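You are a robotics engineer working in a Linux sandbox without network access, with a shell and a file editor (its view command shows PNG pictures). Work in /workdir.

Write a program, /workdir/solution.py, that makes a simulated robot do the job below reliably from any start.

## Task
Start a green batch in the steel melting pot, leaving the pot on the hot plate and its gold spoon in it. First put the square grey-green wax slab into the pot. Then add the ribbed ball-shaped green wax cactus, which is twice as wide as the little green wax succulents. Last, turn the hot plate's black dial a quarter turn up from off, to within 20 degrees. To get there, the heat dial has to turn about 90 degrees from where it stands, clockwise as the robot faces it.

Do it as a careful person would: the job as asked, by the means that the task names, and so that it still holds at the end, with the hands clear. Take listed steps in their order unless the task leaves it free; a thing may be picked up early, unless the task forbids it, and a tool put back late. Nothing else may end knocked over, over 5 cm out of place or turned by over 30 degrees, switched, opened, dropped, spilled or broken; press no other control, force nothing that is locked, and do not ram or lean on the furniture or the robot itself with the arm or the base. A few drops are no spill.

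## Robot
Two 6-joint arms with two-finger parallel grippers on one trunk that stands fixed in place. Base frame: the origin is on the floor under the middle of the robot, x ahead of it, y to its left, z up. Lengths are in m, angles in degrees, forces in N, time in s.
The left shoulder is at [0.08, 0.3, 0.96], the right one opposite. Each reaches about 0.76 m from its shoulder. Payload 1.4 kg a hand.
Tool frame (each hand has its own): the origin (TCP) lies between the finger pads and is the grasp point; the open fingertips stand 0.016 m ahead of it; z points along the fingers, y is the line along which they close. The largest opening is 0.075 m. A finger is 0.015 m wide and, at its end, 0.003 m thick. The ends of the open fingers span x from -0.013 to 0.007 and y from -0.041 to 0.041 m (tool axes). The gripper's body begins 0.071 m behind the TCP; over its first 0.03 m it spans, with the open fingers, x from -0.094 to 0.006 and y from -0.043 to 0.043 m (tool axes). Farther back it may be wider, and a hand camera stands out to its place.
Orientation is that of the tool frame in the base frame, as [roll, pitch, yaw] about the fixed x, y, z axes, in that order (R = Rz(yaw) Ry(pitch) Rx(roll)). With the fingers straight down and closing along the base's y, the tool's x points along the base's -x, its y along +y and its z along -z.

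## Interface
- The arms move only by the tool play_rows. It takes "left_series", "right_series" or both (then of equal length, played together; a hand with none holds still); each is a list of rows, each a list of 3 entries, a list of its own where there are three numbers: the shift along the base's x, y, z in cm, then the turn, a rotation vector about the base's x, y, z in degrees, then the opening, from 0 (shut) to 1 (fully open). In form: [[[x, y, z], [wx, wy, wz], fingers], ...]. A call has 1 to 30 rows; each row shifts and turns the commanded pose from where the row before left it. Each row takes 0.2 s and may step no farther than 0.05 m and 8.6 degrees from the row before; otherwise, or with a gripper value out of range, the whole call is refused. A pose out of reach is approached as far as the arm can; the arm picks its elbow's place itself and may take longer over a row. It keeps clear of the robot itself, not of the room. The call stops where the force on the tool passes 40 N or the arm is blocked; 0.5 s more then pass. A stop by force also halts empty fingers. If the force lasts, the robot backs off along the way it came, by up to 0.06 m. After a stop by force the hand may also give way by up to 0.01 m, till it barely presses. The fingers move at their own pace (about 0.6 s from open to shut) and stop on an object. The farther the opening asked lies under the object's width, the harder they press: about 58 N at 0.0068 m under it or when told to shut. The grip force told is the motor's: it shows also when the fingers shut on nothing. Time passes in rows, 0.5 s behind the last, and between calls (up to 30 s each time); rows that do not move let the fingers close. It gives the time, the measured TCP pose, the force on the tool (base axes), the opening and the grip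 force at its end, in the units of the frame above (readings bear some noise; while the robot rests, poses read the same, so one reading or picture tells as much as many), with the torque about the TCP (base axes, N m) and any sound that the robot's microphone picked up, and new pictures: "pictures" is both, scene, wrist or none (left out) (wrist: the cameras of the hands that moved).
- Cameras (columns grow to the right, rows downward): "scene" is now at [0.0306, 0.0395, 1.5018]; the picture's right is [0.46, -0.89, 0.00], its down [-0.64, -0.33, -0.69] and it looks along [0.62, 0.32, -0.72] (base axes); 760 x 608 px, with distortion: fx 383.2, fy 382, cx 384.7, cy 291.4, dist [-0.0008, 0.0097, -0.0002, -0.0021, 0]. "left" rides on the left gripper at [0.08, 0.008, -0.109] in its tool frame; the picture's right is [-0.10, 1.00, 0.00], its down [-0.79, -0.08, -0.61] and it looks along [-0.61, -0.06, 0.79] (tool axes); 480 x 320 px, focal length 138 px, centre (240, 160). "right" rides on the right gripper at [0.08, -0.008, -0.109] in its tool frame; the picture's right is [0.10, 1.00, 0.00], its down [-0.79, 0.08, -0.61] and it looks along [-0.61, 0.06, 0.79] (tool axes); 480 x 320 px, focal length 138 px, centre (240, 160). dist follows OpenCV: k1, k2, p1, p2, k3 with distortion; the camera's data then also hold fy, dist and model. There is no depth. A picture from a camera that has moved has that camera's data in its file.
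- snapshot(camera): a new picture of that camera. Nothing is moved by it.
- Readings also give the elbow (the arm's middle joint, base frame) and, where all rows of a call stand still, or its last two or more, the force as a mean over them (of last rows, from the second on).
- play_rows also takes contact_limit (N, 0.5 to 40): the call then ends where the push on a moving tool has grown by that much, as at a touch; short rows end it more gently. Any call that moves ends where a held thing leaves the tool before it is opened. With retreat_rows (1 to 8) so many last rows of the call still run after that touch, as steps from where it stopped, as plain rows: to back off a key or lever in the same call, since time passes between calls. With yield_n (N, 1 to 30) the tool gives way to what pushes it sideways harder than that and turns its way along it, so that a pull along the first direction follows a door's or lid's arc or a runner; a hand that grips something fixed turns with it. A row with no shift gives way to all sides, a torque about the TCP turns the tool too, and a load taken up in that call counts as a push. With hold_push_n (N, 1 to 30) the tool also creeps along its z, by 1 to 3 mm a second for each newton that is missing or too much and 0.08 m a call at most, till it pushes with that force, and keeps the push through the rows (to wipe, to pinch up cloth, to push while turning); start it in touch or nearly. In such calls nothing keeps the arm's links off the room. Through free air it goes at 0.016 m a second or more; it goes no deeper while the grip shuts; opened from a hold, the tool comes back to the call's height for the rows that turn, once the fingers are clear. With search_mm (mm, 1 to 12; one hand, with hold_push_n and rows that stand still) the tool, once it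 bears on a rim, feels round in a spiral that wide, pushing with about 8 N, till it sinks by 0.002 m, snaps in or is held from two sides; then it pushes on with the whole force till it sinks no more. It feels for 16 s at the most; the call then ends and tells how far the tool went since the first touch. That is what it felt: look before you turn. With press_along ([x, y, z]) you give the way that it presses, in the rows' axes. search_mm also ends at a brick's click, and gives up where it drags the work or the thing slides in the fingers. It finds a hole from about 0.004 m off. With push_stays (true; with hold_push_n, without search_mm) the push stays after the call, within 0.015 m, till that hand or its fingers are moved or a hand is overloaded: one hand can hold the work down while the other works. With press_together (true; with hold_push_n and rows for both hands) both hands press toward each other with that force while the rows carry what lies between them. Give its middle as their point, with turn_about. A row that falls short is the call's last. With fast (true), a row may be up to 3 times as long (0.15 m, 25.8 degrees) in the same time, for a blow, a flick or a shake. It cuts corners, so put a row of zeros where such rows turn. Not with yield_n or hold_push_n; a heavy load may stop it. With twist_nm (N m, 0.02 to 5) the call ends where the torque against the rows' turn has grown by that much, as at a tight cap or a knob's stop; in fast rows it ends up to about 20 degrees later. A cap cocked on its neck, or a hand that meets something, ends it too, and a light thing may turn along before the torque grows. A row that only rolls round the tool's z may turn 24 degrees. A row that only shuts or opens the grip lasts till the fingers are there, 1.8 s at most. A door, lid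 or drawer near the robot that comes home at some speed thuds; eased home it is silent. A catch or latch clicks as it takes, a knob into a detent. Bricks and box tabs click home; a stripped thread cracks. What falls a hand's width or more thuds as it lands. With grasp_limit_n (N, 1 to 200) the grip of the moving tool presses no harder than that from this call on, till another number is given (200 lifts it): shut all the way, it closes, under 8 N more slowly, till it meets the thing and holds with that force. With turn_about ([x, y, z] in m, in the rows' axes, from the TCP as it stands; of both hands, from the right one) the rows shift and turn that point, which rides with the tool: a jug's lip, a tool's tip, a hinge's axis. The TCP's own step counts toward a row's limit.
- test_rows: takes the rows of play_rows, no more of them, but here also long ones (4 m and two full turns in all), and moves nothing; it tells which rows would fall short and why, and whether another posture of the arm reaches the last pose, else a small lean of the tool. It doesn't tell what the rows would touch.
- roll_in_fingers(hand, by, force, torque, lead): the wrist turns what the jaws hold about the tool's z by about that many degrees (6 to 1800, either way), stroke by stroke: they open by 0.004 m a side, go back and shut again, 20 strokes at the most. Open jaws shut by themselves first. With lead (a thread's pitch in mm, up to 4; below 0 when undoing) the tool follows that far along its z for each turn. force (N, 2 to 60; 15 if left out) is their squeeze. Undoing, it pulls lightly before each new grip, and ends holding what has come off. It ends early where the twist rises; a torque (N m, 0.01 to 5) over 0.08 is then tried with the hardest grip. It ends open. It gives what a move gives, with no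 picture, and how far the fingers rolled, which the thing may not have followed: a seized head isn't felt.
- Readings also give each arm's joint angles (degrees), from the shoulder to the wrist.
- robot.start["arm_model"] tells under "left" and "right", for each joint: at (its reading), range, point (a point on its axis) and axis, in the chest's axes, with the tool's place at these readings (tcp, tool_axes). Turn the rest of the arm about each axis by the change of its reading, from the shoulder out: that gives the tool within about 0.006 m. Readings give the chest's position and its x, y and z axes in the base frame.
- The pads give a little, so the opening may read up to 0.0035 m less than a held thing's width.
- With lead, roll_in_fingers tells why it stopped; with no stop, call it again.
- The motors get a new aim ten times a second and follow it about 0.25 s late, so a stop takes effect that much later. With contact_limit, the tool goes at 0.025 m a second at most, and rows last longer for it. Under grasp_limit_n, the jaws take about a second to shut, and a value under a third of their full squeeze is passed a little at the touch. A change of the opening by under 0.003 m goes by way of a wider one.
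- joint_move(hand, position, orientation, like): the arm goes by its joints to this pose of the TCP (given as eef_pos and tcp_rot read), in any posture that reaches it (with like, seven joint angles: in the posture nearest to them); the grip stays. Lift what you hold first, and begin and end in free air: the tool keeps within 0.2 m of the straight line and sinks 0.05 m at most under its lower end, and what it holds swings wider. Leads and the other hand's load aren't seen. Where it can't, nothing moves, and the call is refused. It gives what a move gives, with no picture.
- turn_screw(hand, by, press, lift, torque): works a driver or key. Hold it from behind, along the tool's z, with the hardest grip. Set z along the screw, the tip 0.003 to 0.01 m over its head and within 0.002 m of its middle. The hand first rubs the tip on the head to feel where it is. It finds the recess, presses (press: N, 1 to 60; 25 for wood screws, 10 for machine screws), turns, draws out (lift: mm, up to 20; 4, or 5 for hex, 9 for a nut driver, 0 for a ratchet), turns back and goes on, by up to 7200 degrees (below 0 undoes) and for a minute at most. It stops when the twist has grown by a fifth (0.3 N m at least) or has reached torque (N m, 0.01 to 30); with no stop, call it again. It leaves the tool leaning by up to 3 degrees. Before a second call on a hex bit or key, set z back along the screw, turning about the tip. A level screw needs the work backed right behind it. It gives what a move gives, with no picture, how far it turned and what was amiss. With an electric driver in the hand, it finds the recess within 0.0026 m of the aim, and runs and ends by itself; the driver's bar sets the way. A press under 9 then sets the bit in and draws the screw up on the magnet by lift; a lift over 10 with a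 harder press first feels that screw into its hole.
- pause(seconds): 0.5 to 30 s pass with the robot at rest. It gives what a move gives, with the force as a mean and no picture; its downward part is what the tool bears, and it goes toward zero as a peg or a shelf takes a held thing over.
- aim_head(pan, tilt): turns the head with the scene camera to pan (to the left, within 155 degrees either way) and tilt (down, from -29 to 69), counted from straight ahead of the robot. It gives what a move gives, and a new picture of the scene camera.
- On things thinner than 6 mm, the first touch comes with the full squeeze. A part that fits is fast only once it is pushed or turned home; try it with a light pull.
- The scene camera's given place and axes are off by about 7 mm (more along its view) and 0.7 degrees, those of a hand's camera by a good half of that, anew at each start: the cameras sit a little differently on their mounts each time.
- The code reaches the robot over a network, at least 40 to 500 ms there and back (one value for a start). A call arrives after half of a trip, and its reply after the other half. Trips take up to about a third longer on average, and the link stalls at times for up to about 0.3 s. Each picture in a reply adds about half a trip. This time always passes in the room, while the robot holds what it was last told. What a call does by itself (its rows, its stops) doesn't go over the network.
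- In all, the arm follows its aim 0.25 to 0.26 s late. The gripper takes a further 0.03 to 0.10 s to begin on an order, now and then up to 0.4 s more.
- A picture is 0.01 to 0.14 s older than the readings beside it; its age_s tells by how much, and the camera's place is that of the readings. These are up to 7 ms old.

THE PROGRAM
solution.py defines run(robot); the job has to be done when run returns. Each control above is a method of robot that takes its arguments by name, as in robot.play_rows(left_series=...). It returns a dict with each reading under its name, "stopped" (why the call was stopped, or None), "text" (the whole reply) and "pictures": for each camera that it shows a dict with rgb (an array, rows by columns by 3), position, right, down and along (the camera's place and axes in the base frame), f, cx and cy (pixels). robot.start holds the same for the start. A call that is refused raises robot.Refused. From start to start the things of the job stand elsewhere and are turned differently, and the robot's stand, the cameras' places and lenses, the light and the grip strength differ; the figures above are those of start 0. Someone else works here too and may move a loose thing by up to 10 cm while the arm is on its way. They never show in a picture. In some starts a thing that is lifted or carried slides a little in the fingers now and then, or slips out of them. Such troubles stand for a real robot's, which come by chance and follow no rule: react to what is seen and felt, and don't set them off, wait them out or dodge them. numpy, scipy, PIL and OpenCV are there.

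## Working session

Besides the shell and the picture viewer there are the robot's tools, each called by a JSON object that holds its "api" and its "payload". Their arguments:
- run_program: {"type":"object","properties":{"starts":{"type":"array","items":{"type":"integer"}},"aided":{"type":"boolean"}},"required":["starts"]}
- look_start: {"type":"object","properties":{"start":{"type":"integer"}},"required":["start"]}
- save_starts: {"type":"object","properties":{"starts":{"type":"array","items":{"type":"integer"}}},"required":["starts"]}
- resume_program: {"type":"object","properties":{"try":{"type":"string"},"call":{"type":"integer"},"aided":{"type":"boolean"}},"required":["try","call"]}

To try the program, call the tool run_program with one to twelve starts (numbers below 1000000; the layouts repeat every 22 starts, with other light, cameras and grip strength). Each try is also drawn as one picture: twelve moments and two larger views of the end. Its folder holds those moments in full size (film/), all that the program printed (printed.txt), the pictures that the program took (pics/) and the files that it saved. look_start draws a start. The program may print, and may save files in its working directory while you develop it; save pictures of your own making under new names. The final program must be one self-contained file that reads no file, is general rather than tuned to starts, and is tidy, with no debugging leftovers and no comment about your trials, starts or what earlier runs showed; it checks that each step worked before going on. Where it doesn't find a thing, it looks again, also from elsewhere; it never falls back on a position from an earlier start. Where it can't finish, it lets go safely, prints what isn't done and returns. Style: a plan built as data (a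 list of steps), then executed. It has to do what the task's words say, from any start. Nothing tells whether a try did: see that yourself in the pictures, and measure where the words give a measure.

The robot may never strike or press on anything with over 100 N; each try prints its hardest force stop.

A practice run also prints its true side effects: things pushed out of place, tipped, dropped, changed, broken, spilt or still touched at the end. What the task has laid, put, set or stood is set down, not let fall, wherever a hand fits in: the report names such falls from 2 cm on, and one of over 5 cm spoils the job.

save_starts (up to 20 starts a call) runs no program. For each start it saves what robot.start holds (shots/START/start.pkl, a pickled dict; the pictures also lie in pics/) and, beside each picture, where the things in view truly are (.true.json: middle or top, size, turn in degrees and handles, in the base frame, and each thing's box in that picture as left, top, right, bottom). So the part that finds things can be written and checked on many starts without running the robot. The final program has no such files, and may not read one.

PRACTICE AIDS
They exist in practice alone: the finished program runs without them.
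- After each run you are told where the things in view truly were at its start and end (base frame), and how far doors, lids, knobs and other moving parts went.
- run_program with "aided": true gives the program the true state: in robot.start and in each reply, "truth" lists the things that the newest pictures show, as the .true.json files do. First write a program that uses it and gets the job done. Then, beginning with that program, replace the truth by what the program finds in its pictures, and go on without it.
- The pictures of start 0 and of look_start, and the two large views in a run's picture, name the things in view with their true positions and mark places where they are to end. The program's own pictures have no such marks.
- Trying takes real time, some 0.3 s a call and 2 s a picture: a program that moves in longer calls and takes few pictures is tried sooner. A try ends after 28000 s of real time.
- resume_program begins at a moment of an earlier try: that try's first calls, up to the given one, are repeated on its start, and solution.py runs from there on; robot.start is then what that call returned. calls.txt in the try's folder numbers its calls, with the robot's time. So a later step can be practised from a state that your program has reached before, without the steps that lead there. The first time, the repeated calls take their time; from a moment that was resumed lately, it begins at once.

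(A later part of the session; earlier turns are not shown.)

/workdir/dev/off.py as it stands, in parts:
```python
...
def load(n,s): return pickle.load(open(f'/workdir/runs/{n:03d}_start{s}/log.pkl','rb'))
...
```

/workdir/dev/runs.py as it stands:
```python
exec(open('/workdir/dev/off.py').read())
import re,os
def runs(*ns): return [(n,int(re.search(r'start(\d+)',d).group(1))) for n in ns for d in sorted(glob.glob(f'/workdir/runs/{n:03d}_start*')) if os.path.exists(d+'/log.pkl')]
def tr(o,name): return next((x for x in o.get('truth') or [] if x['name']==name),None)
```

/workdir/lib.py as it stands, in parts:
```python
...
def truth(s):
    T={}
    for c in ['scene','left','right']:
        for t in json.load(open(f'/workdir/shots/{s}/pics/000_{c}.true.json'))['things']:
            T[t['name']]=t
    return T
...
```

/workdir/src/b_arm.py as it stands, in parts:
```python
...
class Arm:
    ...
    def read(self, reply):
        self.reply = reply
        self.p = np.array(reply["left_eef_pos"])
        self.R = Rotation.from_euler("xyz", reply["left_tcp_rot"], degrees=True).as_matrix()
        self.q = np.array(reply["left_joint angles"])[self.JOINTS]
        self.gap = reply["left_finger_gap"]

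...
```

View /workdir/runs/019_start1005/film.png

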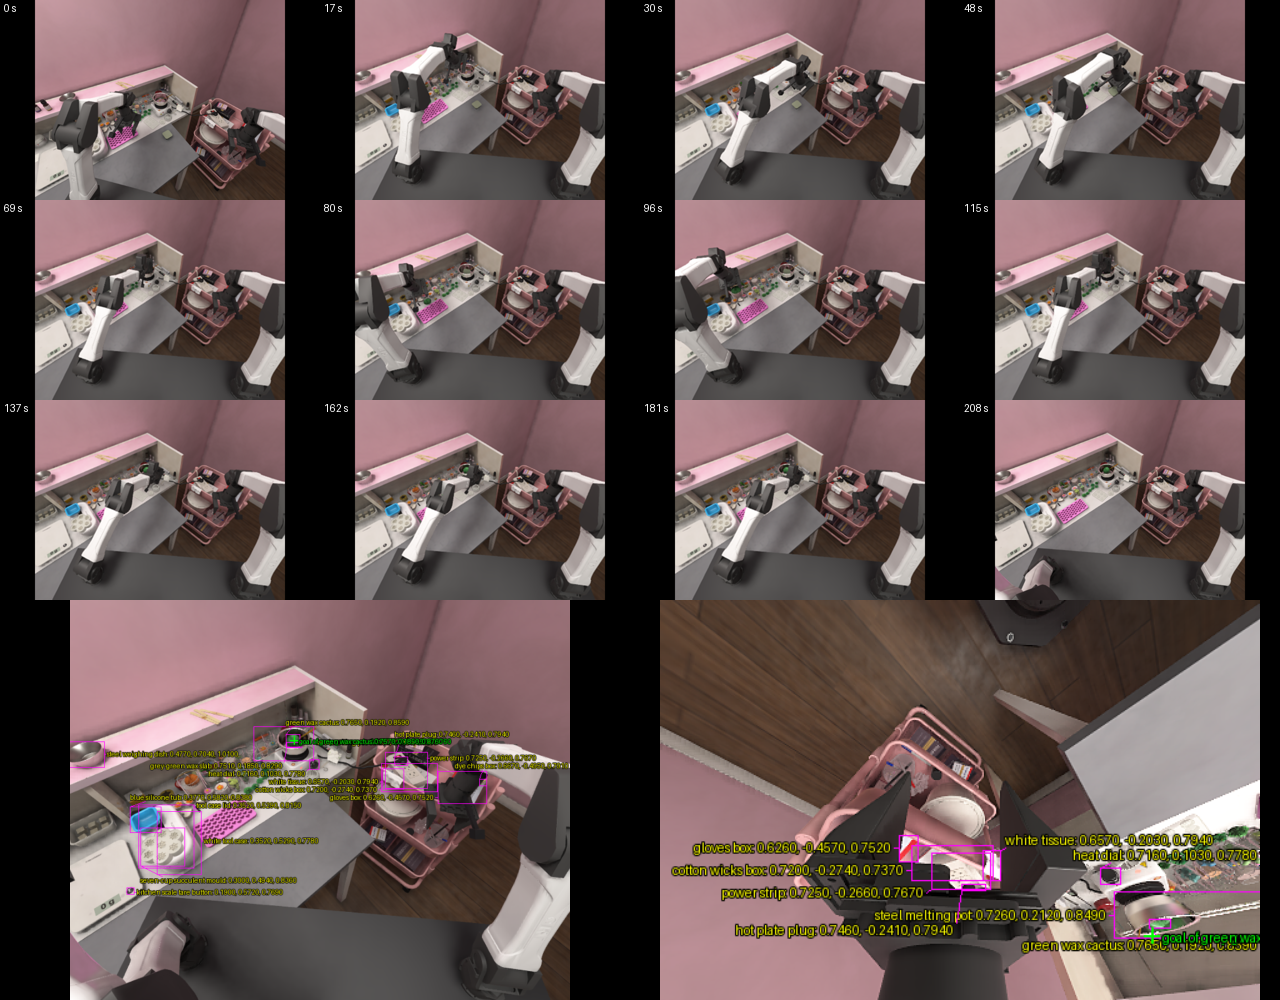

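```bash
cd /workdir; cat > /tmp/t9.py <<'E'
exec(open('/workdir/dev/runs.py').read())
for n,s in runs(13,14,16,17,18):
    L=load(n,s);T0=truth(s%22);first={k:np.array(v['centre']) for k,v in T0.items() if 'centre' in v};out=[]
    for i,(t,o) in enumerate(L):
        for x in o.get('truth') or []:
            if 'centre' not in x: continue
            c=np.array(x['centre'])
            names=[y['name'] for y in o['truth']]
            if x['name'] not in ('grey-green wax slab','green wax cactus','steel melting pot'): continue
            if x['name'] in first and np.linalg.norm(c-first[x['name']])>.008: out.append((i,t,x['name'][-6:],((c-first[x['name']])*1e3).round().tolist()));first.pop(x['name'])
    print(n,s,out)
for n,s in runs(19):
    L=load(n,s);T0=truth(s%22);S=L[3][1]['state']['places']
    print(s,[((S[a][0]-T0[b]['centre'])[:2]*1e3).round() for a,b in (('wax slab','grey-green wax slab'),('wax cactus','green wax cactus'))])
E
python /tmp/t9.py
```

```text
13 0 [(8, 'lifted', 'x slab', [-9.0, 7.0, 97.0]), (20, 'lifted', 'cactus', [-44.0, -25.0, 92.0])]
13 14 [(8, 'lifted', 'x slab', [2.0, 1.0, 107.0]), (20, 'lifted', 'cactus', [-39.0, -25.0, 96.0])]
13 16 [(9, 'lifted', 'x slab', [-1.0, 0.0, 108.0]), (25, 'shut', 'cactus', [-7.0, -5.0, 0.0])]
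13 17 [(8, 'lifted', 'x slab', [-9.0, 7.0, 99.0])]
13 19 [(8, 'lifted', 'x slab', [-1.0, 0.0, 107.0]), (20, 'lifted', 'cactus', [-42.0, -21.0, 89.0])]
13 4 [(9, 'lifted', 'x slab', [2.0, 3.0, 101.0]), (26, 'lifted', 'cactus', [-40.0, -22.0, 99.0])]
14 17 [(8, 'lifted', 'x slab', [-2.0, 3.0, 93.0]), (20, 'lifted', 'cactus', [-43.0, -22.0, 78.0])]
14 4 [(8, 'lifted', 'x slab', [1.0, -2.0, 105.0]), (20, 'lifted', 'cactus', [-44.0, -20.0, 89.0])]
16 22 [(8, 'lifted', 'x slab', [-17.0, 5.0, 94.0]), (20, 'lifted', 'cactus', [-39.0, -21.0, 91.0])]
16 23 [(8, 'lifted', 'x slab', [2.0, -3.0, 102.0]), (20, 'lifted', 'cactus', [-38.0, -16.0, 94.0])]
16 25 [(8, 'lifted', 'x slab', [-9.0, 5.0, 94.0]), (20, 'scene', 'cactus', [-8.0, -7.0, 0.0])]
16 28 [(8, 'lifted', 'x slab', [3.0, 1.0, 106.0]), (20, 'lifted', 'cactus', [-39.0, -25.0, 94.0])]
16 39 [(8, 'lifted', 'x slab', [0.0, -1.0, 108.0]), (20, 'lifted', 'cactus', [-40.0, -19.0, 96.0])]
16 42 [(8, 'lifted', 'x slab', [3.0, -2.0, 106.0]), (20, 'lifted', 'cactus', [-42.0, -21.0, 95.0])]
17 100 [(10, 'lifted', 'x slab', [-11.0, 3.0, 108.0]), (22, 'lifted', 'cactus', [-50.0, -23.0, 89.0])]
18 26 [(10, 'lifted', 'x slab', [1.0, 1.0, 103.0]), (22, 'lifted', 'cactus', [-40.0, -18.0, 98.0])]
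18 34 [(10, 'lifted', 'x slab', [-12.0, 6.0, 99.0]), (22, 'lifted', 'cactus', [-45.0, -18.0, 87.0])]
18 36 [(10, 'lifted', 'x slab', [0.0, 0.0, 106.0]), (22, 'lifted', 'cactus', [-41.0, -16.0, 94.0])]
18 37 [(10, 'lifted', 'x slab', [-17.0, 7.0, 97.0])]
18 38 [(10, 'lifted', 'x slab', [3.0, -2.0, 107.0]), (22, 'lifted', 'cactus', [-41.0, -17.0, 96.0])]
18 40 [(10, 'lifted', 'x slab', [-19.0, 8.0, 92.0]), (22, 'lifted', 'cactus', [-43.0, -20.0, 91.0])]
18 41 [(10, 'lifted', 'x slab', [3.0, 2.0, 108.0]), (22, 'lifted', 'cactus', [-45.0, -25.0, 87.0])]
18 61 [(10, 'lifted', 'x slab', [0.0, 1.0, 108.0]), (22, 'lifted', 'cactus', [-43.0, -19.0, 83.0])]
1002 [array([ 5., -4.]), array([11., -7.])]
1005 [array([ 9., -1.]), array([7., 1.])]
1008 [array([-11.,   0.]), array([-15., -13.])]
1009 [array([ -7., -23.]), array([ -4., -30.])]
1010 [array([-14.,  -5.]), array([-7., -8.])]
1011 [array([-9., -0.]), array([-3.,  1.])]
1012 [array([-1., -1.]), array([-0.,  4.])]
1014 [array([ 11., -17.]), array([ 14., -18.])]
```

{"api": "run_program", "payload": {"starts": [100475,100477,100478,440027,440028,440029,691160,691161,691162,17105,17107,17108]}}

```text
start 100475: the program ran to its end; ended at 189 s after 137 calls; force stops 1, the hardest at 40 N; side effects: none; picture: runs/020_start100475/film.png
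truly, at the start (base frame, m): grey-green wax slab middle [0.403, 0.12, 0.759], turned -45.0 degrees; steel melting pot middle [0.62, 0.248, 0.849], turned -43.0 degrees; green wax cactus middle [0.405, 0.483, 0.764], turned -37.0 degrees; heat dial middle [0.61, 0.138, 0.778], turned to 0.0 degrees (shut 0.0, open 252.0); lime wax heart middle [0.466, 0.419, 0.81], turned -156.0 degrees; flat daisy mould middle [0.484, 0.256, 0.755], turned -32.0 degrees; lime wax heart middle [0.479, 0.415, 0.803], turned 122.0 degrees; rose-shaped wax succulent middle [0.473, 0.378, 0.759], turned -45.0 degrees; pointed wax succulent middle [0.495, 0.356, 0.758], turned -45.0 degrees; lime wax heart middle [0.478, 0.435, 0.808], turned 72.0 degrees; tulip glass of lime hearts middle [0.478, 0.423, 0.777], turned 6.0 degrees; pink heart mould middle [0.336, 0.419, 0.756], turned -42.0 degrees; plump-leaved wax succulent middle [0.526, 0.346, 0.757], turned -45.0 degrees; ochre wax heart middle [0.437, 0.435, 0.754], turned 155.0 degrees; tulip glass of sage hearts middle [0.521, 0.397, 0.777], turned -11.0 degrees; bead-leaved wax succulent middle [0.55, 0.33, 0.757], turned -45.0 degrees
truly, at the end (base frame, m): grey-green wax slab middle [0.645, 0.221, 0.829], turned -13.0 degrees; steel melting pot middle [0.62, 0.248, 0.849], turned -42.0 degrees; green wax cactus middle [0.639, 0.22, 0.853], turned -70.0 degrees; heat dial middle [0.61, 0.138, 0.778], turned to 90.0 degrees (shut 0.0, open 252.0); gloves box middle [0.52, -0.422, 0.752], turned -34.0 degrees; white tissue middle [0.551, -0.167, 0.794], its own corners [[0.514, -0.192, 0.772], [0.547, -0.209, 0.779], [0.594, -0.146, 0.784], [0.564, -0.136, 0.763]], 47% lying open; dye chips box middle [0.561, -0.459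, 0.791], turned -56.0 degrees; power strip middle [0.619, -0.23, 0.767], turned -62.0 degrees; cotton wicks box middle [0.614, -0.239, 0.737], turned -37.0 degrees; hot plate plug middle [0.64, -0.205, 0.794], turned -62.0 degrees; steel weighing dish middle [0.371, 0.739, 1.01], turned -45.0 degrees; scrap of wrapping film middle [0.616, -0.15, 0.763], turned -38.0 degrees; seven-cup succulent mould middle [0.194, 0.529, 0.836], turned -35.0 degrees; red power switch middle [0.674, -0.201, 0.785], turned to 11.0 degrees (shut -11.0, open 11.0); blue silicone tub middle [0.271, 0.617, 0.838], turned -45.0 degrees; tool case lid middle [0.246, 0.564, 0.815], turned to -0.0 degrees (shut 0.0, open 100.0)
truly, parts that move: heat dial turns from 0 (shut) to 252 (open) degrees: 0 at the start, 0 to 90 on the way, 90 at the end; red power switch turns from -11 (shut) to 11 (open) degrees: 11 at the start, 11 to 11 on the way, 11 at the end; tool case lid turns from 0 (shut) to 100 (open) degrees: -0 at the start, -0 to -0 on the way, -0 at the end
Trying again, because the arm was stopped (stopped in row 6 (left hand): the force on the tool passed its limit at 40 N (the readings are from after the stop); the commanded pose is now the measured one).
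Done.

start 100477: the program ran to its end; ended at 258 s after 178 calls; force stops 0; side effects: none; picture: runs/020_start100477/film.png
truly, at the start (base frame, m): grey-green wax slab middle [0.474, 0.049, 0.759], turned -45.0 degrees; steel melting pot middle [0.691, 0.177, 0.849], turned -43.0 degrees; green wax cactus middle [0.476, 0.412, 0.764], turned -37.0 degrees; heat dial middle [0.68, 0.067, 0.778], turned to 0.0 degrees (shut 0.0, open 252.0); pink heart mould middle [0.407, 0.349, 0.756], turned -42.0 degrees; lime wax heart middle [0.537, 0.349, 0.81], turned -156.0 degrees; ochre wax heart middle [0.508, 0.364, 0.754], turned 155.0 degrees; rose-shaped wax succulent middle [0.544, 0.307, 0.759], turned -45.0 degrees; tulip glass of lime hearts middle [0.548, 0.352, 0.777], turned 6.0 degrees; sage wax heart middle [0.581, 0.324, 0.803], turned 144.0 degrees; orange daisy glass candle middle [0.534, 0.401, 0.771], turned -45.0 degrees; pointed wax succulent middle [0.566, 0.285, 0.758], turned -45.0 degrees; seven-cup succulent mould middle [0.264, 0.458, 0.836], turned -35.0 degrees; black plastic spacer middle [0.449, 0.467, 0.753], turned -129.0 degrees; tool case lid middle [0.317, 0.493, 0.815], turned to -0.0 degrees (shut 0.0, open 100.0); tulip glass of sage hearts middle [0.592, 0.326, 0.777], turned -11.0 degrees
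truly, at the end (base frame, m): steel melting pot middle [0.691, 0.177, 0.849], turned -43.0 degrees; green wax cactus middle [0.716, 0.147, 0.853], turned -78.0 degrees; heat dial middle [0.68, 0.067, 0.778], turned to 89.4 degrees (shut 0.0, open 252.0); white tissue middle [0.621, -0.238, 0.794], its own corners [[0.585, -0.262, 0.772], [0.617, -0.28, 0.779], [0.664, -0.216, 0.784], [0.634, -0.207, 0.763]], 47% lying open; steel weighing dish middle [0.442, 0.668, 1.01], turned -45.0 degrees; seven-cup succulent mould middle [0.264, 0.458, 0.836], turned -35.0 degrees; gloves box middle [0.591, -0.492, 0.752], turned -34.0 degrees; blue silicone tub middle [0.342, 0.547, 0.838], turned -45.0 degrees; power strip middle [0.69, -0.301, 0.767], turned -62.0 degrees; tool case lid middle [0.317, 0.493, 0.815], turned to -0.0 degrees (shut 0.0, open 100.0); cotton wicks box middle [0.684, -0.31, 0.737], turned -37.0 degrees; hot plate plug middle [0.711, -0.276, 0.794], turned -62.0 degrees; dye chips box middle [0.631, -0.53, 0.791], turned -56.0 degrees; red power switch middle [0.745, -0.272, 0.785], turned to 11.0 degrees (shut -11.0, open 11.0); white tool case middle [0.317, 0.494, 0.778], turned -45.0 degrees; kitchen scale tare button middle [0.155, 0.537, 0.769], slid to -0.0 (shut 0.0, open 0.002)
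truly, parts that move: heat dial turns from 0 (shut) to 252 (open) degrees: 0 at the start, 0 to 89.4 on the way, 89.4 at the end; tool case lid turns from 0 (shut) to 100 (open) degrees: -0 at the start, -0 to -0 on the way, -0 at the end; red power switch turns from -11 (shut) to 11 (open) degrees: 11 at the start, 11 to 11 on the way, 11 at the end; kitchen scale tare button slides from 0 (shut) to 2 (open) mm: -0 at the start, -0 to -0 on the way, -0 at the end
Done.

start 100478: the program ran to its end; ended at 192 s after 141 calls; force stops 0; side effects: none; picture: runs/020_start100478/film.png
truly, at the start (base frame, m): grey-green wax slab middle [0.384, 0.009, 0.759], turned -136.0 degrees; steel melting pot middle [0.684, 0.187, 0.849], turned -36.0 degrees; green wax cactus middle [0.44, 0.448, 0.764], turned -37.0 degrees; heat dial middle [0.645, 0.103, 0.778], turned to 0.0 degrees (shut 0.0, open 252.0); pink heart mould middle [0.371, 0.384, 0.756], turned -42.0 degrees; rose-shaped wax succulent middle [0.508, 0.342, 0.759], turned -45.0 degrees; sage wax heart middle [0.546, 0.359, 0.803], turned 144.0 degrees; ochre wax heart middle [0.472, 0.399, 0.754], turned 155.0 degrees; tulip glass of lime hearts middle [0.513, 0.387, 0.777], turned 6.0 degrees; pointed wax succulent middle [0.531, 0.321, 0.758], turned -45.0 degrees; sage wax heart middle [0.557, 0.352, 0.801], turned -144.0 degrees; flat daisy mould middle [0.519, 0.221, 0.755], turned -32.0 degrees; tulip glass of sage hearts middle [0.556, 0.362, 0.777], turned -11.0 degrees; orange daisy glass candle middle [0.499, 0.436, 0.771], turned -45.0 degrees; plump-leaved wax succulent middle [0.562, 0.31, 0.757], turned -45.0 degrees; bead-leaved wax succulent middle [0.586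, 0.294, 0.757], turned -45.0 degrees
truly, at the end (base frame, m): steel melting pot middle [0.684, 0.187, 0.849], turned -36.0 degrees; green wax cactus middle [0.713, 0.162, 0.853], turned -71.0 degrees; heat dial middle [0.645, 0.103, 0.778], turned to 88.2 degrees (shut 0.0, open 252.0); white tissue middle [0.586, -0.203, 0.794], its own corners [[0.549, -0.227, 0.772], [0.582, -0.244, 0.779], [0.629, -0.181, 0.784], [0.599, -0.171, 0.763]], 47% lying open; gloves box middle [0.555, -0.457, 0.752], turned -34.0 degrees; steel weighing dish middle [0.407, 0.704, 1.01], turned -45.0 degrees; seven-cup succulent mould middle [0.229, 0.494, 0.836], turned -35.0 degrees; power strip middle [0.654, -0.266, 0.767], turned -62.0 degrees; blue silicone tub middle [0.306, 0.582, 0.838], turned -45.0 degrees; cotton wicks box middle [0.649, -0.274, 0.737], turned -37.0 degrees; dye chips box middle [0.596, -0.495, 0.791], turned -56.0 degrees; tool case lid middle [0.282, 0.529, 0.815], turned to -0.0 degrees (shut 0.0, open 100.0); hot plate plug middle [0.675, -0.241, 0.794], turned -62.0 degrees; red power switch middle [0.709, -0.237, 0.785], turned to 11.0 degrees (shut -11.0, open 11.0); white tool case middle [0.281, 0.529, 0.778], turned -45.0 degrees; kitchen scale tare button middle [0.12, 0.572, 0.769], slid to -0.0 (shut 0.0, open 0.002)
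truly, parts that move: heat dial turns from 0 (shut) to 252 (open) degrees: 0 at the start, 0 to 88.2 on the way, 88.2 at the end; tool case lid turns from 0 (shut) to 100 (open) degrees: -0 at the start, -0 to -0 on the way, -0 at the end; red power switch turns from -11 (shut) to 11 (open) degrees: 11 at the start, 11 to 11 on the way, 11 at the end; kitchen scale tare button slides from 0 (shut) to 2 (open) mm: -0 at the start, -0 to -0 on the way, -0 at the end
Done.

start 440027: the program ran to its end; ended at 232 s after 141 calls; force stops 0; side effects: none; picture: runs/020_start440027/film.png
truly, at the start (base frame, m): grey-green wax slab middle [0.438, 0.085, 0.759], turned -45.0 degrees; steel melting pot middle [0.656, 0.212, 0.849], turned -43.0 degrees; green wax cactus middle [0.44, 0.448, 0.764], turned -37.0 degrees; heat dial middle [0.645, 0.103, 0.778], turned to 0.0 degrees (shut 0.0, open 252.0); pink heart mould middle [0.371, 0.384, 0.756], turned -42.0 degrees; rose-shaped wax succulent middle [0.508, 0.342, 0.759], turned -45.0 degrees; sage wax heart middle [0.546, 0.359, 0.803], turned 144.0 degrees; ochre wax heart middle [0.472, 0.399, 0.754], turned 155.0 degrees; tulip glass of lime hearts middle [0.513, 0.387, 0.777], turned 6.0 degrees; pointed wax succulent middle [0.531, 0.321, 0.758], turned -45.0 degrees; sage wax heart middle [0.557, 0.352, 0.801], turned -144.0 degrees; flat daisy mould middle [0.519, 0.221, 0.755], turned -32.0 degrees; tulip glass of sage hearts middle [0.556, 0.362, 0.777], turned -11.0 degrees; orange daisy glass candle middle [0.499, 0.436, 0.771], turned -45.0 degrees; plump-leaved wax succulent middle [0.562, 0.31, 0.757], turned -45.0 degrees; bead-leaved wax succulent middle [0.586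, 0.294, 0.757], turned -45.0 degrees
truly, at the end (base frame, m): grey-green wax slab middle [0.679, 0.187, 0.834], turned -18.0 degrees; steel melting pot middle [0.656, 0.212, 0.849], turned -43.0 degrees; green wax cactus middle [0.68, 0.187, 0.858], turned -64.0 degrees; heat dial middle [0.645, 0.103, 0.778], turned to 85.8 degrees (shut 0.0, open 252.0); white tissue middle [0.586, -0.203, 0.794], its own corners [[0.549, -0.227, 0.772], [0.582, -0.244, 0.779], [0.629, -0.181, 0.784], [0.599, -0.171, 0.763]], 47% lying open; gloves box middle [0.555, -0.457, 0.752], turned -34.0 degrees; steel weighing dish middle [0.407, 0.704, 1.01], turned -45.0 degrees; power strip middle [0.654, -0.266, 0.767], turned -62.0 degrees; seven-cup succulent mould middle [0.229, 0.494, 0.836], turned -35.0 degrees; dye chips box middle [0.596, -0.495, 0.791], turned -56.0 degrees; cotton wicks box middle [0.649, -0.274, 0.737], turned -37.0 degrees; hot plate plug middle [0.675, -0.241, 0.794], turned -62.0 degrees; blue silicone tub middle [0.306, 0.582, 0.838], turned -45.0 degrees; tool case lid middle [0.282, 0.529, 0.815], turned to -0.0 degrees (shut 0.0, open 100.0); red power switch middle [0.709, -0.237, 0.785], turned to 11.0 degrees (shut -11.0, open 11.0); white tool case middle [0.281, 0.529, 0.778], turned -45.0 degrees
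truly, parts that move: heat dial turns from 0 (shut) to 252 (open) degrees: 0 at the start, 0 to 85.8 on the way, 85.8 at the end; tool case lid turns from 0 (shut) to 100 (open) degrees: -0 at the start, -0 to -0 on the way, -0 at the end; red power switch turns from -11 (shut) to 11 (open) degrees: 11 at the start, 11 to 11 on the way, 11 at the end
Done.

start 440028: the program ran to its end; ended at 195 s after 146 calls; force stops 0; side effects: none; picture: runs/020_start440028/film.png
truly, at the start (base frame, m): grey-green wax slab middle [0.474, 0.12, 0.759], turned -45.0 degrees; steel melting pot middle [0.691, 0.248, 0.849], turned -43.0 degrees; green wax cactus middle [0.476, 0.483, 0.764], turned -37.0 degrees; heat dial middle [0.68, 0.138, 0.778], turned to 0.0 degrees (shut 0.0, open 252.0); pink heart mould middle [0.407, 0.419, 0.756], turned -42.0 degrees; flat daisy mould middle [0.554, 0.256, 0.755], turned -32.0 degrees; ochre wax heart middle [0.508, 0.435, 0.754], turned 155.0 degrees; pointed wax succulent middle [0.566, 0.356, 0.758], turned -45.0 degrees; plump-leaved wax succulent middle [0.597, 0.346, 0.757], turned -45.0 degrees; orange daisy glass candle middle [0.534, 0.472, 0.771], turned -45.0 degrees; small flower mould middle [0.578, 0.178, 0.756], turned -20.0 degrees; bead-leaved wax succulent middle [0.621, 0.33, 0.757], turned -45.0 degrees; gloves box middle [0.591, -0.422, 0.752], turned -34.0 degrees; seven-cup succulent mould middle [0.264, 0.529, 0.836], turned -35.0 degrees; pink daisy glass candle middle [0.587, 0.457, 0.771], turned -45.0 degrees; white tissue middle [0.621, -0.167, 0.794], its own corners [[0.585, -0.192, 0.772], [0.617, -0.209, 0.779], [0.664, -0.146, 0.784], [0.634, -0.136, 0.763]],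 47% lying open
truly, at the end (base frame, m): grey-green wax slab middle [0.712, 0.224, 0.837], turned -25.0 degrees; steel melting pot middle [0.691, 0.248, 0.849], turned -43.0 degrees; green wax cactus middle [0.697, 0.23, 0.856], turned -72.0 degrees; heat dial middle [0.68, 0.138, 0.778], turned to 88.3 degrees (shut 0.0, open 252.0); gloves box middle [0.591, -0.422, 0.752], turned -34.0 degrees; white tissue middle [0.621, -0.167, 0.794], its own corners [[0.585, -0.192, 0.772], [0.617, -0.209, 0.779], [0.664, -0.146, 0.784], [0.634, -0.136, 0.763]], 47% lying open; dye chips box middle [0.631, -0.459, 0.791], turned -56.0 degrees; seven-cup succulent mould middle [0.264, 0.529, 0.836], turned -35.0 degrees; power strip middle [0.69, -0.23, 0.767], turned -62.0 degrees; cotton wicks box middle [0.684, -0.239, 0.737], turned -37.0 degrees; steel weighing dish middle [0.442, 0.739, 1.01], turned -45.0 degrees; tool case lid middle [0.317, 0.564, 0.815], turned to -0.0 degrees (shut 0.0, open 100.0); blue silicone tub middle [0.342, 0.617, 0.838], turned -45.0 degrees; hot plate plug middle [0.711, -0.205, 0.794], turned -62.0 degrees; red power switch middle [0.745, -0.201, 0.785], turned to 11.0 degrees (shut -11.0, open 11.0); white tool case middle [0.317, 0.564, 0.778], turned -45.0 degrees
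truly, parts that move: heat dial turns from 0 (shut) to 252 (open) degrees: 0 at the start, 0 to 88.3 on the way, 88.3 at the end; tool case lid turns from 0 (shut) to 100 (open) degrees: -0 at the start, -0 to -0 on the way, -0 at the end; red power switch turns from -11 (shut) to 11 (open) degrees: 11 at the start, 11 to 11 on the way, 11 at the end
Done.

start 440029: the program ran to its end; ended at 201 s after 140 calls; force stops 0; side effects: none; picture: runs/020_start440029/film.png
truly, at the start (base frame, m): grey-green wax slab middle [0.438, 0.085, 0.759], turned -45.0 degrees; steel melting pot middle [0.656, 0.212, 0.849], turned -43.0 degrees; green wax cactus middle [0.44, 0.448, 0.764], turned -37.0 degrees; heat dial middle [0.645, 0.103, 0.778], turned to 0.0 degrees (shut 0.0, open 252.0); pink heart mould middle [0.371, 0.384, 0.756], turned -42.0 degrees; rose-shaped wax succulent middle [0.508, 0.342, 0.759], turned -45.0 degrees; sage wax heart middle [0.546, 0.359, 0.803], turned 144.0 degrees; ochre wax heart middle [0.472, 0.399, 0.754], turned 155.0 degrees; tulip glass of lime hearts middle [0.513, 0.387, 0.777], turned 6.0 degrees; pointed wax succulent middle [0.531, 0.321, 0.758], turned -45.0 degrees; sage wax heart middle [0.557, 0.352, 0.801], turned -144.0 degrees; flat daisy mould middle [0.519, 0.221, 0.755], turned -32.0 degrees; tulip glass of sage hearts middle [0.556, 0.362, 0.777], turned -11.0 degrees; orange daisy glass candle middle [0.499, 0.436, 0.771], turned -45.0 degrees; plump-leaved wax succulent middle [0.562, 0.31, 0.757], turned -45.0 degrees; bead-leaved wax succulent middle [0.586, 0.294, 0.757], turned -45.0 degrees
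truly, at the end (base frame, m): grey-green wax slab middle [0.679, 0.187, 0.829], turned -19.0 degrees; steel melting pot middle [0.656, 0.214, 0.849], turned -46.0 degrees; green wax cactus middle [0.682, 0.191, 0.853], turned -75.0 degrees; heat dial middle [0.645, 0.103, 0.778], turned to 90.5 degrees (shut 0.0, open 252.0); white tissue middle [0.586, -0.203, 0.794], its own corners [[0.549, -0.227, 0.772], [0.582, -0.244, 0.779], [0.629, -0.181, 0.784], [0.599, -0.171, 0.763]], 47% lying open; gloves box middle [0.555, -0.457, 0.752], turned -34.0 degrees; steel weighing dish middle [0.407, 0.704, 1.01], turned -45.0 degrees; seven-cup succulent mould middle [0.229, 0.494, 0.836], turned -35.0 degrees; power strip middle [0.654, -0.266, 0.767], turned -62.0 degrees; blue silicone tub middle [0.306, 0.582, 0.838], turned -45.0 degrees; cotton wicks box middle [0.649, -0.274, 0.737], turned -37.0 degrees; dye chips box middle [0.596, -0.495, 0.791], turned -56.0 degrees; tool case lid middle [0.282, 0.529, 0.815], turned to -0.0 degrees (shut 0.0, open 100.0); hot plate plug middle [0.675, -0.241, 0.794], turned -62.0 degrees; scrap of wrapping film middle [0.652, -0.186, 0.763], turned -38.0 degrees; red power switch middle [0.709, -0.237, 0.785], turned to 11.0 degrees (shut -11.0, open 11.0)
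truly, parts that move: heat dial turns from 0 (shut) to 252 (open) degrees: 0 at the start, 0 to 90.5 on the way, 90.5 at the end; tool case lid turns from 0 (shut) to 100 (open) degrees: -0 at the start, -0 to -0 on the way, -0 at the end; red power switch turns from -11 (shut) to 11 (open) degrees: 11 at the start, 11 to 11 on the way, 11 at the end
Done.

start 691160: the program ran to its end; ended at 250 s after 146 calls; force stops 0; side effects: none; picture: runs/020_start691160/film.png
truly, at the start (base frame, m): grey-green wax slab middle [0.474, 0.049, 0.759], turned -45.0 degrees; steel melting pot middle [0.691, 0.177, 0.849], turned -43.0 degrees; green wax cactus middle [0.476, 0.412, 0.764], turned -37.0 degrees; heat dial middle [0.68, 0.067, 0.778], turned to 0.0 degrees (shut 0.0, open 252.0); pink heart mould middle [0.407, 0.349, 0.756], turned -42.0 degrees; lime wax heart middle [0.537, 0.349, 0.81], turned -156.0 degrees; ochre wax heart middle [0.508, 0.364, 0.754], turned 155.0 degrees; lime wax heart middle [0.549, 0.365, 0.808], turned 72.0 degrees; tulip glass of lime hearts middle [0.548, 0.352, 0.777], turned 6.0 degrees; rose-shaped wax succulent middle [0.544, 0.307, 0.759], turned -45.0 degrees; sage wax heart middle [0.581, 0.324, 0.803], turned 144.0 degrees; orange daisy glass candle middle [0.534, 0.401, 0.771], turned -45.0 degrees; seven-cup succulent mould middle [0.264, 0.458, 0.836], turned -35.0 degrees; pointed wax succulent middle [0.566, 0.285, 0.758], turned -45.0 degrees; tool case lid middle [0.317, 0.493, 0.815], turned to -0.0 degrees (shut 0.0, open 100.0); black plastic spacer middle [0.449, 0.467, 0.753], turned -129.0 degrees
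truly, at the end (base frame, m): grey-green wax slab middle [0.716, 0.152, 0.829], turned -23.0 degrees; steel melting pot middle [0.691, 0.177, 0.849], turned -43.0 degrees; green wax cactus middle [0.721, 0.15, 0.853], turned -74.0 degrees; heat dial middle [0.68, 0.067, 0.778], turned to 86.8 degrees (shut 0.0, open 252.0); white tissue middle [0.621, -0.238, 0.794], its own corners [[0.585, -0.262, 0.772], [0.617, -0.28, 0.779], [0.664, -0.216, 0.784], [0.634, -0.207, 0.763]], 47% lying open; vanilla oil bottle middle [0.354, 0.721, 1.018], turned -135.0 degrees; steel weighing dish middle [0.442, 0.668, 1.01], turned -45.0 degrees; gloves box middle [0.591, -0.492, 0.752], turned -34.0 degrees; power strip middle [0.69, -0.301, 0.767], turned -62.0 degrees; seven-cup succulent mould middle [0.264, 0.458, 0.836], turned -35.0 degrees; cotton wicks box middle [0.684, -0.31, 0.737], turned -37.0 degrees; blue silicone tub middle [0.342, 0.547, 0.838], turned -45.0 degrees; hot plate plug middle [0.711, -0.276, 0.794], turned -62.0 degrees; tool case lid middle [0.317, 0.493, 0.815], turned to -0.0 degrees (shut 0.0, open 100.0); dye chips box middle [0.631, -0.53, 0.791], turned -56.0 degrees; red power switch middle [0.745, -0.272, 0.785], turned to 11.0 degrees (shut -11.0, open 11.0)
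truly, parts that move: heat dial turns from 0 (shut) to 252 (open) degrees: 0 at the start, 0 to 86.8 on the way, 86.8 at the end; tool case lid turns from 0 (shut) to 100 (open) degrees: -0 at the start, -0 to -0 on the way, -0 at the end; red power switch turns from -11 (shut) to 11 (open) degrees: 11 at the start, 11 to 11 on the way, 11 at the end; kitchen scale tare button slides from 0 (shut) to 2 (open) mm: -0 at the start, -0 to -0 on the way, -0 at the end
Done.

start 691161: the program ran to its end; ended at 205 s after 155 calls; force stops 0; side effects: grey-green wax slab was let fall 3 cm into its place; picture: runs/020_start691161/film.png
truly, at the start (base frame, m): grey-green wax slab middle [0.474, 0.049, 0.759], turned -45.0 degrees; steel melting pot middle [0.691, 0.177, 0.849], turned -43.0 degrees; green wax cactus middle [0.476, 0.412, 0.764], turned -37.0 degrees; heat dial middle [0.68, 0.067, 0.778], turned to 0.0 degrees (shut 0.0, open 252.0); pink heart mould middle [0.407, 0.349, 0.756], turned -42.0 degrees; lime wax heart middle [0.537, 0.349, 0.81], turned -156.0 degrees; ochre wax heart middle [0.508, 0.364, 0.754], turned 155.0 degrees; lime wax heart middle [0.549, 0.365, 0.808], turned 72.0 degrees; tulip glass of lime hearts middle [0.548, 0.352, 0.777], turned 6.0 degrees; rose-shaped wax succulent middle [0.544, 0.307, 0.759], turned -45.0 degrees; sage wax heart middle [0.581, 0.324, 0.803], turned 144.0 degrees; orange daisy glass candle middle [0.534, 0.401, 0.771], turned -45.0 degrees; seven-cup succulent mould middle [0.264, 0.458, 0.836], turned -35.0 degrees; pointed wax succulent middle [0.566, 0.285, 0.758], turned -45.0 degrees; black plastic spacer middle [0.449, 0.467, 0.753], turned -129.0 degrees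; tool case lid middle [0.317, 0.493, 0.815], turned to -0.0 degrees (shut 0.0, open 100.0)
truly, at the end (base frame, m): grey-green wax slab middle [0.716, 0.151, 0.829], turned -16.0 degrees; steel melting pot middle [0.691, 0.177, 0.849], turned -43.0 degrees; green wax cactus middle [0.722, 0.155, 0.853], turned -86.0 degrees; heat dial middle [0.68, 0.067, 0.778], turned to 89.5 degrees (shut 0.0, open 252.0); vanilla oil bottle cap middle [0.354, 0.721, 1.055], turned -135.0 degrees; white tissue middle [0.621, -0.238, 0.794], its own corners [[0.585, -0.262, 0.772], [0.617, -0.28, 0.779], [0.664, -0.216, 0.784], [0.634, -0.207, 0.763]], 47% lying open; vanilla oil bottle middle [0.354, 0.721, 1.018], turned -135.0 degrees; steel weighing dish middle [0.442, 0.668, 1.01], turned -45.0 degrees; gloves box middle [0.591, -0.492, 0.752], turned -34.0 degrees; seven-cup succulent mould middle [0.264, 0.458, 0.836], turned -35.0 degrees; power strip middle [0.69, -0.301, 0.767], turned -62.0 degrees; blue silicone tub middle [0.342, 0.547, 0.838], turned -45.0 degrees; cotton wicks box middle [0.684, -0.31, 0.737], turned -37.0 degrees; hot plate plug middle [0.711, -0.276, 0.794], turned -62.0 degrees; tool case lid middle [0.317, 0.493, 0.815], turned to -0.0 degrees (shut 0.0, open 100.0); dye chips box middle [0.631, -0.53, 0.791], turned -56.0 degrees
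truly, parts that move: heat dial turns from 0 (shut) to 252 (open) degrees: 0 at the start, 0 to 89.5 on the way, 89.5 at the end; tool case lid turns from 0 (shut) to 100 (open) degrees: -0 at the start, -0 to -0 on the way, -0 at the end; red power switch turns from -11 (shut) to 11 (open) degrees: 11 at the start, 11 to 11 on the way, 11 at the end
Done.

start 691162: the program ran to its end; ended at 228 s after 142 calls; force stops 0; side effects: none; picture: runs/020_start691162/film.png
truly, at the start (base frame, m): grey-green wax slab middle [0.438, 0.085, 0.759], turned -45.0 degrees; steel melting pot middle [0.656, 0.212, 0.849], turned -43.0 degrees; green wax cactus middle [0.44, 0.448, 0.764], turned -37.0 degrees; heat dial middle [0.645, 0.103, 0.778], turned to 0.0 degrees (shut 0.0, open 252.0); pink heart mould middle [0.371, 0.384, 0.756], turned -42.0 degrees; rose-shaped wax succulent middle [0.508, 0.342, 0.759], turned -45.0 degrees; sage wax heart middle [0.546, 0.359, 0.803], turned 144.0 degrees; ochre wax heart middle [0.472, 0.399, 0.754], turned 155.0 degrees; tulip glass of lime hearts middle [0.513, 0.387, 0.777], turned 6.0 degrees; pointed wax succulent middle [0.531, 0.321, 0.758], turned -45.0 degrees; sage wax heart middle [0.557, 0.352, 0.801], turned -144.0 degrees; flat daisy mould middle [0.519, 0.221, 0.755], turned -32.0 degrees; tulip glass of sage hearts middle [0.556, 0.362, 0.777], turned -11.0 degrees; orange daisy glass candle middle [0.499, 0.436, 0.771], turned -45.0 degrees; plump-leaved wax succulent middle [0.562, 0.31, 0.757], turned -45.0 degrees; bead-leaved wax succulent middle [0.586, 0.294, 0.757], turned -45.0 degrees
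truly, at the end (base frame, m): grey-green wax slab middle [0.678, 0.187, 0.835], turned -15.0 degrees; steel melting pot middle [0.656, 0.212, 0.849], turned -43.0 degrees; green wax cactus middle [0.662, 0.19, 0.855], turned -71.0 degrees; heat dial middle [0.645, 0.103, 0.778], turned to 86.6 degrees (shut 0.0, open 252.0); white tissue middle [0.586, -0.203, 0.794], its own corners [[0.549, -0.227, 0.772], [0.582, -0.244, 0.779], [0.629, -0.181, 0.784], [0.599, -0.171, 0.763]], 47% lying open; gloves box middle [0.555, -0.457, 0.752], turned -34.0 degrees; power strip middle [0.654, -0.266, 0.767], turned -62.0 degrees; steel weighing dish middle [0.407, 0.704, 1.01], turned -45.0 degrees; dye chips box middle [0.596, -0.495, 0.791], turned -56.0 degrees; cotton wicks box middle [0.649, -0.274, 0.737], turned -37.0 degrees; hot plate plug middle [0.675, -0.241, 0.794], turned -62.0 degrees; seven-cup succulent mould middle [0.229, 0.494, 0.836], turned -35.0 degrees; scrap of wrapping film middle [0.652, -0.186, 0.763], turned -38.0 degrees; blue silicone tub middle [0.306, 0.582, 0.838], turned -45.0 degrees; tool case lid middle [0.282, 0.529, 0.815], turned to -0.0 degrees (shut 0.0, open 100.0); red power switch middle [0.709, -0.237, 0.785], turned to 11.0 degrees (shut -11.0, open 11.0)
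truly, parts that move: heat dial turns from 0 (shut) to 252 (open) degrees: 0 at the start, 0 to 86.6 on the way, 86.6 at the end; tool case lid turns from 0 (shut) to 100 (open) degrees: -0 at the start, -0 to -0 on the way, -0 at the end; red power switch turns from -11 (shut) to 11 (open) degrees: 11 at the start, 11 to 11 on the way, 11 at the end
Done.

start 17105: the program ran to its end; ended at 170 s after 127 calls; force stops 0; side effects: none; picture: runs/020_start17105/film.png
truly, at the start (base frame, m): grey-green wax slab middle [0.403, 0.12, 0.759], turned -45.0 degrees; steel melting pot middle [0.62, 0.248, 0.849], turned -43.0 degrees; green wax cactus middle [0.405, 0.483, 0.764], turned -37.0 degrees; heat dial middle [0.61, 0.138, 0.778], turned to 0.0 degrees (shut 0.0, open 252.0); lime wax heart middle [0.466, 0.419, 0.81], turned -156.0 degrees; lime wax heart middle [0.479, 0.415, 0.803], turned 122.0 degrees; flat daisy mould middle [0.484, 0.256, 0.755], turned -32.0 degrees; rose-shaped wax succulent middle [0.473, 0.378, 0.759], turned -45.0 degrees; pointed wax succulent middle [0.495, 0.356, 0.758], turned -45.0 degrees; lime wax heart middle [0.478, 0.435, 0.808], turned 72.0 degrees; tulip glass of lime hearts middle [0.478, 0.423, 0.777], turned 6.0 degrees; pink heart mould middle [0.336, 0.419, 0.756], turned -42.0 degrees; plump-leaved wax succulent middle [0.526, 0.346, 0.757], turned -45.0 degrees; ochre wax heart middle [0.437, 0.435, 0.754], turned 155.0 degrees; tulip glass of sage hearts middle [0.521, 0.397, 0.777], turned -11.0 degrees; bead-leaved wax succulent middle [0.55, 0.33, 0.757], turned -45.0 degrees
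truly, at the end (base frame, m): grey-green wax slab middle [0.645, 0.223, 0.829], turned -23.0 degrees; steel melting pot middle [0.62, 0.247, 0.849], turned -41.0 degrees; green wax cactus middle [0.636, 0.222, 0.853], turned -72.0 degrees; heat dial middle [0.61, 0.138, 0.778], turned to 90.1 degrees (shut 0.0, open 252.0); gloves box middle [0.52, -0.422, 0.752], turned -34.0 degrees; white tissue middle [0.551, -0.167, 0.794], its own corners [[0.514, -0.192, 0.772], [0.547, -0.209, 0.779], [0.594, -0.146, 0.784], [0.564, -0.136, 0.763]], 47% lying open; dye chips box middle [0.561, -0.459, 0.791], turned -56.0 degrees; power strip middle [0.619, -0.23, 0.767], turned -62.0 degrees; cotton wicks box middle [0.614, -0.239, 0.737], turned -37.0 degrees; hot plate plug middle [0.64, -0.205, 0.794], turned -62.0 degrees; steel weighing dish middle [0.371, 0.739, 1.01], turned -45.0 degrees; scrap of wrapping film middle [0.616, -0.15, 0.763], turned -38.0 degrees; seven-cup succulent mould middle [0.194, 0.529, 0.836], turned -35.0 degrees; red power switch middle [0.674, -0.201, 0.785], turned to 11.0 degrees (shut -11.0, open 11.0); blue silicone tub middle [0.271, 0.617, 0.838], turned -45.0 degrees; tool case lid middle [0.246, 0.564, 0.815], turned to -0.0 degrees (shut 0.0, open 100.0)
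truly, parts that move: heat dial turns from 0 (shut) to 252 (open) degrees: 0 at the start, 0 to 90.1 on the way, 90.1 at the end; red power switch turns from -11 (shut) to 11 (open) degrees: 11 at the start, 11 to 11 on the way, 11 at the end; tool case lid turns from 0 (shut) to 100 (open) degrees: -0 at the start, -0 to -0 on the way, -0 at the end
Done.

start 17107: the program ran to its end; ended at 245 s after 152 calls; force stops 0; side effects: none; picture: runs/020_start17107/film.png
truly, at the start (base frame, m): grey-green wax slab middle [0.474, 0.12, 0.759], turned -45.0 degrees; steel melting pot middle [0.691, 0.248, 0.849], turned -43.0 degrees; green wax cactus middle [0.476, 0.483, 0.764], turned -37.0 degrees; heat dial middle [0.68, 0.138, 0.778], turned to 0.0 degrees (shut 0.0, open 252.0); pink heart mould middle [0.407, 0.419, 0.756], turned -42.0 degrees; rose-shaped wax succulent middle [0.544, 0.378, 0.759], turned -45.0 degrees; flat daisy mould middle [0.554, 0.256, 0.755], turned -32.0 degrees; ochre wax heart middle [0.508, 0.435, 0.754], turned 155.0 degrees; pointed wax succulent middle [0.566, 0.356, 0.758], turned -45.0 degrees; tulip glass of lime hearts middle [0.548, 0.423, 0.777], turned 6.0 degrees; plump-leaved wax succulent middle [0.597, 0.346, 0.757], turned -45.0 degrees; tulip glass of sage hearts middle [0.592, 0.397, 0.777], turned -11.0 degrees; orange daisy glass candle middle [0.534, 0.472, 0.771], turned -45.0 degrees; small flower mould middle [0.578, 0.178, 0.756], turned -20.0 degrees; bead-leaved wax succulent middle [0.621, 0.33, 0.757], turned -45.0 degrees; gloves box middle [0.591, -0.422, 0.752], turned -34.0 degrees
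truly, at the end (base frame, m): steel melting pot middle [0.691, 0.248, 0.849], turned -43.0 degrees; green wax cactus middle [0.714, 0.223, 0.853], turned -80.0 degrees; heat dial middle [0.68, 0.138, 0.778], turned to 84.7 degrees (shut 0.0, open 252.0); gloves box middle [0.591, -0.422, 0.752], turned -34.0 degrees; white tissue middle [0.621, -0.167, 0.794], its own corners [[0.585, -0.192, 0.772], [0.617, -0.209, 0.779], [0.664, -0.146, 0.784], [0.634, -0.136, 0.763]], 47% lying open; seven-cup succulent mould middle [0.264, 0.529, 0.836], turned -35.0 degrees; dye chips box middle [0.631, -0.459, 0.791], turned -56.0 degrees; tool case lid middle [0.317, 0.564, 0.815], turned to -0.0 degrees (shut 0.0, open 100.0); blue silicone tub middle [0.342, 0.617, 0.838], turned -45.0 degrees; power strip middle [0.69, -0.23, 0.767], turned -62.0 degrees; steel weighing dish middle [0.442, 0.739, 1.01], turned -45.0 degrees; cotton wicks box middle [0.684, -0.239, 0.737], turned -37.0 degrees; hot plate plug middle [0.711, -0.205, 0.794], turned -62.0 degrees; white tool case middle [0.317, 0.564, 0.778], turned -45.0 degrees; red power switch middle [0.745, -0.201, 0.785], turned to 11.0 degrees (shut -11.0, open 11.0); kitchen scale tare button middle [0.155, 0.607, 0.769], slid to -0.0 (shut 0.0, open 0.002)
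truly, parts that move: heat dial turns from 0 (shut) to 252 (open) degrees: 0 at the start, 0 to 84.7 on the way, 84.7 at the end; tool case lid turns from 0 (shut) to 100 (open) degrees: -0 at the start, -0 to -0 on the way, -0 at the end; red power switch turns from -11 (shut) to 11 (open) degrees: 11 at the start, 11 to 11 on the way, 11 at the end; kitchen scale tare button slides from 0 (shut) to 2 (open) mm: -0 at the start, -0 to -0 on the way, -0 at the end
Done.

start 17108: the program ran to its end; ended at 204 s after 138 calls; force stops 0; side effects: none; picture: runs/020_start17108/film.png
truly, at the start (base frame, m): grey-green wax slab middle [0.378, 0.103, 0.759], turned 60.0 degrees; steel melting pot middle [0.621, 0.236, 0.849], turned 27.0 degrees; green wax cactus middle [0.405, 0.483, 0.764], turned -37.0 degrees; heat dial middle [0.61, 0.138, 0.778], turned to 0.0 degrees (shut 0.0, open 252.0); lime wax heart middle [0.466, 0.419, 0.81], turned -156.0 degrees; flat daisy mould middle [0.484, 0.256, 0.755], turned -32.0 degrees; lime wax heart middle [0.479, 0.415, 0.803], turned 122.0 degrees; rose-shaped wax succulent middle [0.473, 0.378, 0.759], turned -45.0 degrees; pointed wax succulent middle [0.495, 0.356, 0.758], turned -45.0 degrees; lime wax heart middle [0.478, 0.435, 0.808], turned 72.0 degrees; tulip glass of lime hearts middle [0.478, 0.423, 0.777], turned 6.0 degrees; pink heart mould middle [0.336, 0.419, 0.756], turned -42.0 degrees; plump-leaved wax succulent middle [0.526, 0.346, 0.757], turned -45.0 degrees; ochre wax heart middle [0.437, 0.435, 0.754], turned 155.0 degrees; tulip glass of sage hearts middle [0.521, 0.397, 0.777], turned -11.0 degrees; bead-leaved wax succulent middle [0.55, 0.33, 0.757],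 turned -45.0 degrees
truly, at the end (base frame, m): steel melting pot middle [0.621, 0.236, 0.849], turned 27.0 degrees; green wax cactus middle [0.658, 0.25, 0.853], turned -74.0 degrees; heat dial middle [0.61, 0.138, 0.778], turned to 93.5 degrees (shut 0.0, open 252.0); gloves box middle [0.52, -0.422, 0.752], turned -34.0 degrees; white tissue middle [0.551, -0.167, 0.794], its own corners [[0.514, -0.192, 0.772], [0.547, -0.209, 0.779], [0.594, -0.146, 0.784], [0.564, -0.136, 0.763]], 47% lying open; dye chips box middle [0.561, -0.459, 0.791], turned -56.0 degrees; power strip middle [0.619, -0.23, 0.767], turned -62.0 degrees; cotton wicks box middle [0.614, -0.239, 0.737], turned -37.0 degrees; hot plate plug middle [0.64, -0.205, 0.794], turned -62.0 degrees; steel weighing dish middle [0.371, 0.739, 1.01], turned -45.0 degrees; scrap of wrapping film middle [0.616, -0.15, 0.763], turned -38.0 degrees; seven-cup succulent mould middle [0.194, 0.529, 0.836], turned -35.0 degrees; red power switch middle [0.674, -0.201, 0.785], turned to 11.0 degrees (shut -11.0, open 11.0); blue silicone tub middle [0.271, 0.617, 0.838], turned -45.0 degrees; tool case lid middle [0.246, 0.564, 0.815], turned to -0.0 degrees (shut 0.0, open 100.0); mica box middle [0.733, -0.276, 0.8], turned -24.0 degrees
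truly, parts that move: heat dial turns from 0 (shut) to 252 (open) degrees: 0 at the start, 0 to 93.5 on the way, 93.5 at the end; red power switch turns from -11 (shut) to 11 (open) degrees: 11 at the start, 11 to 11 on the way, 11 at the end; tool case lid turns from 0 (shut) to 100 (open) degrees: -0 at the start, -0 to -0 on the way, -0 at the end
Done.
```

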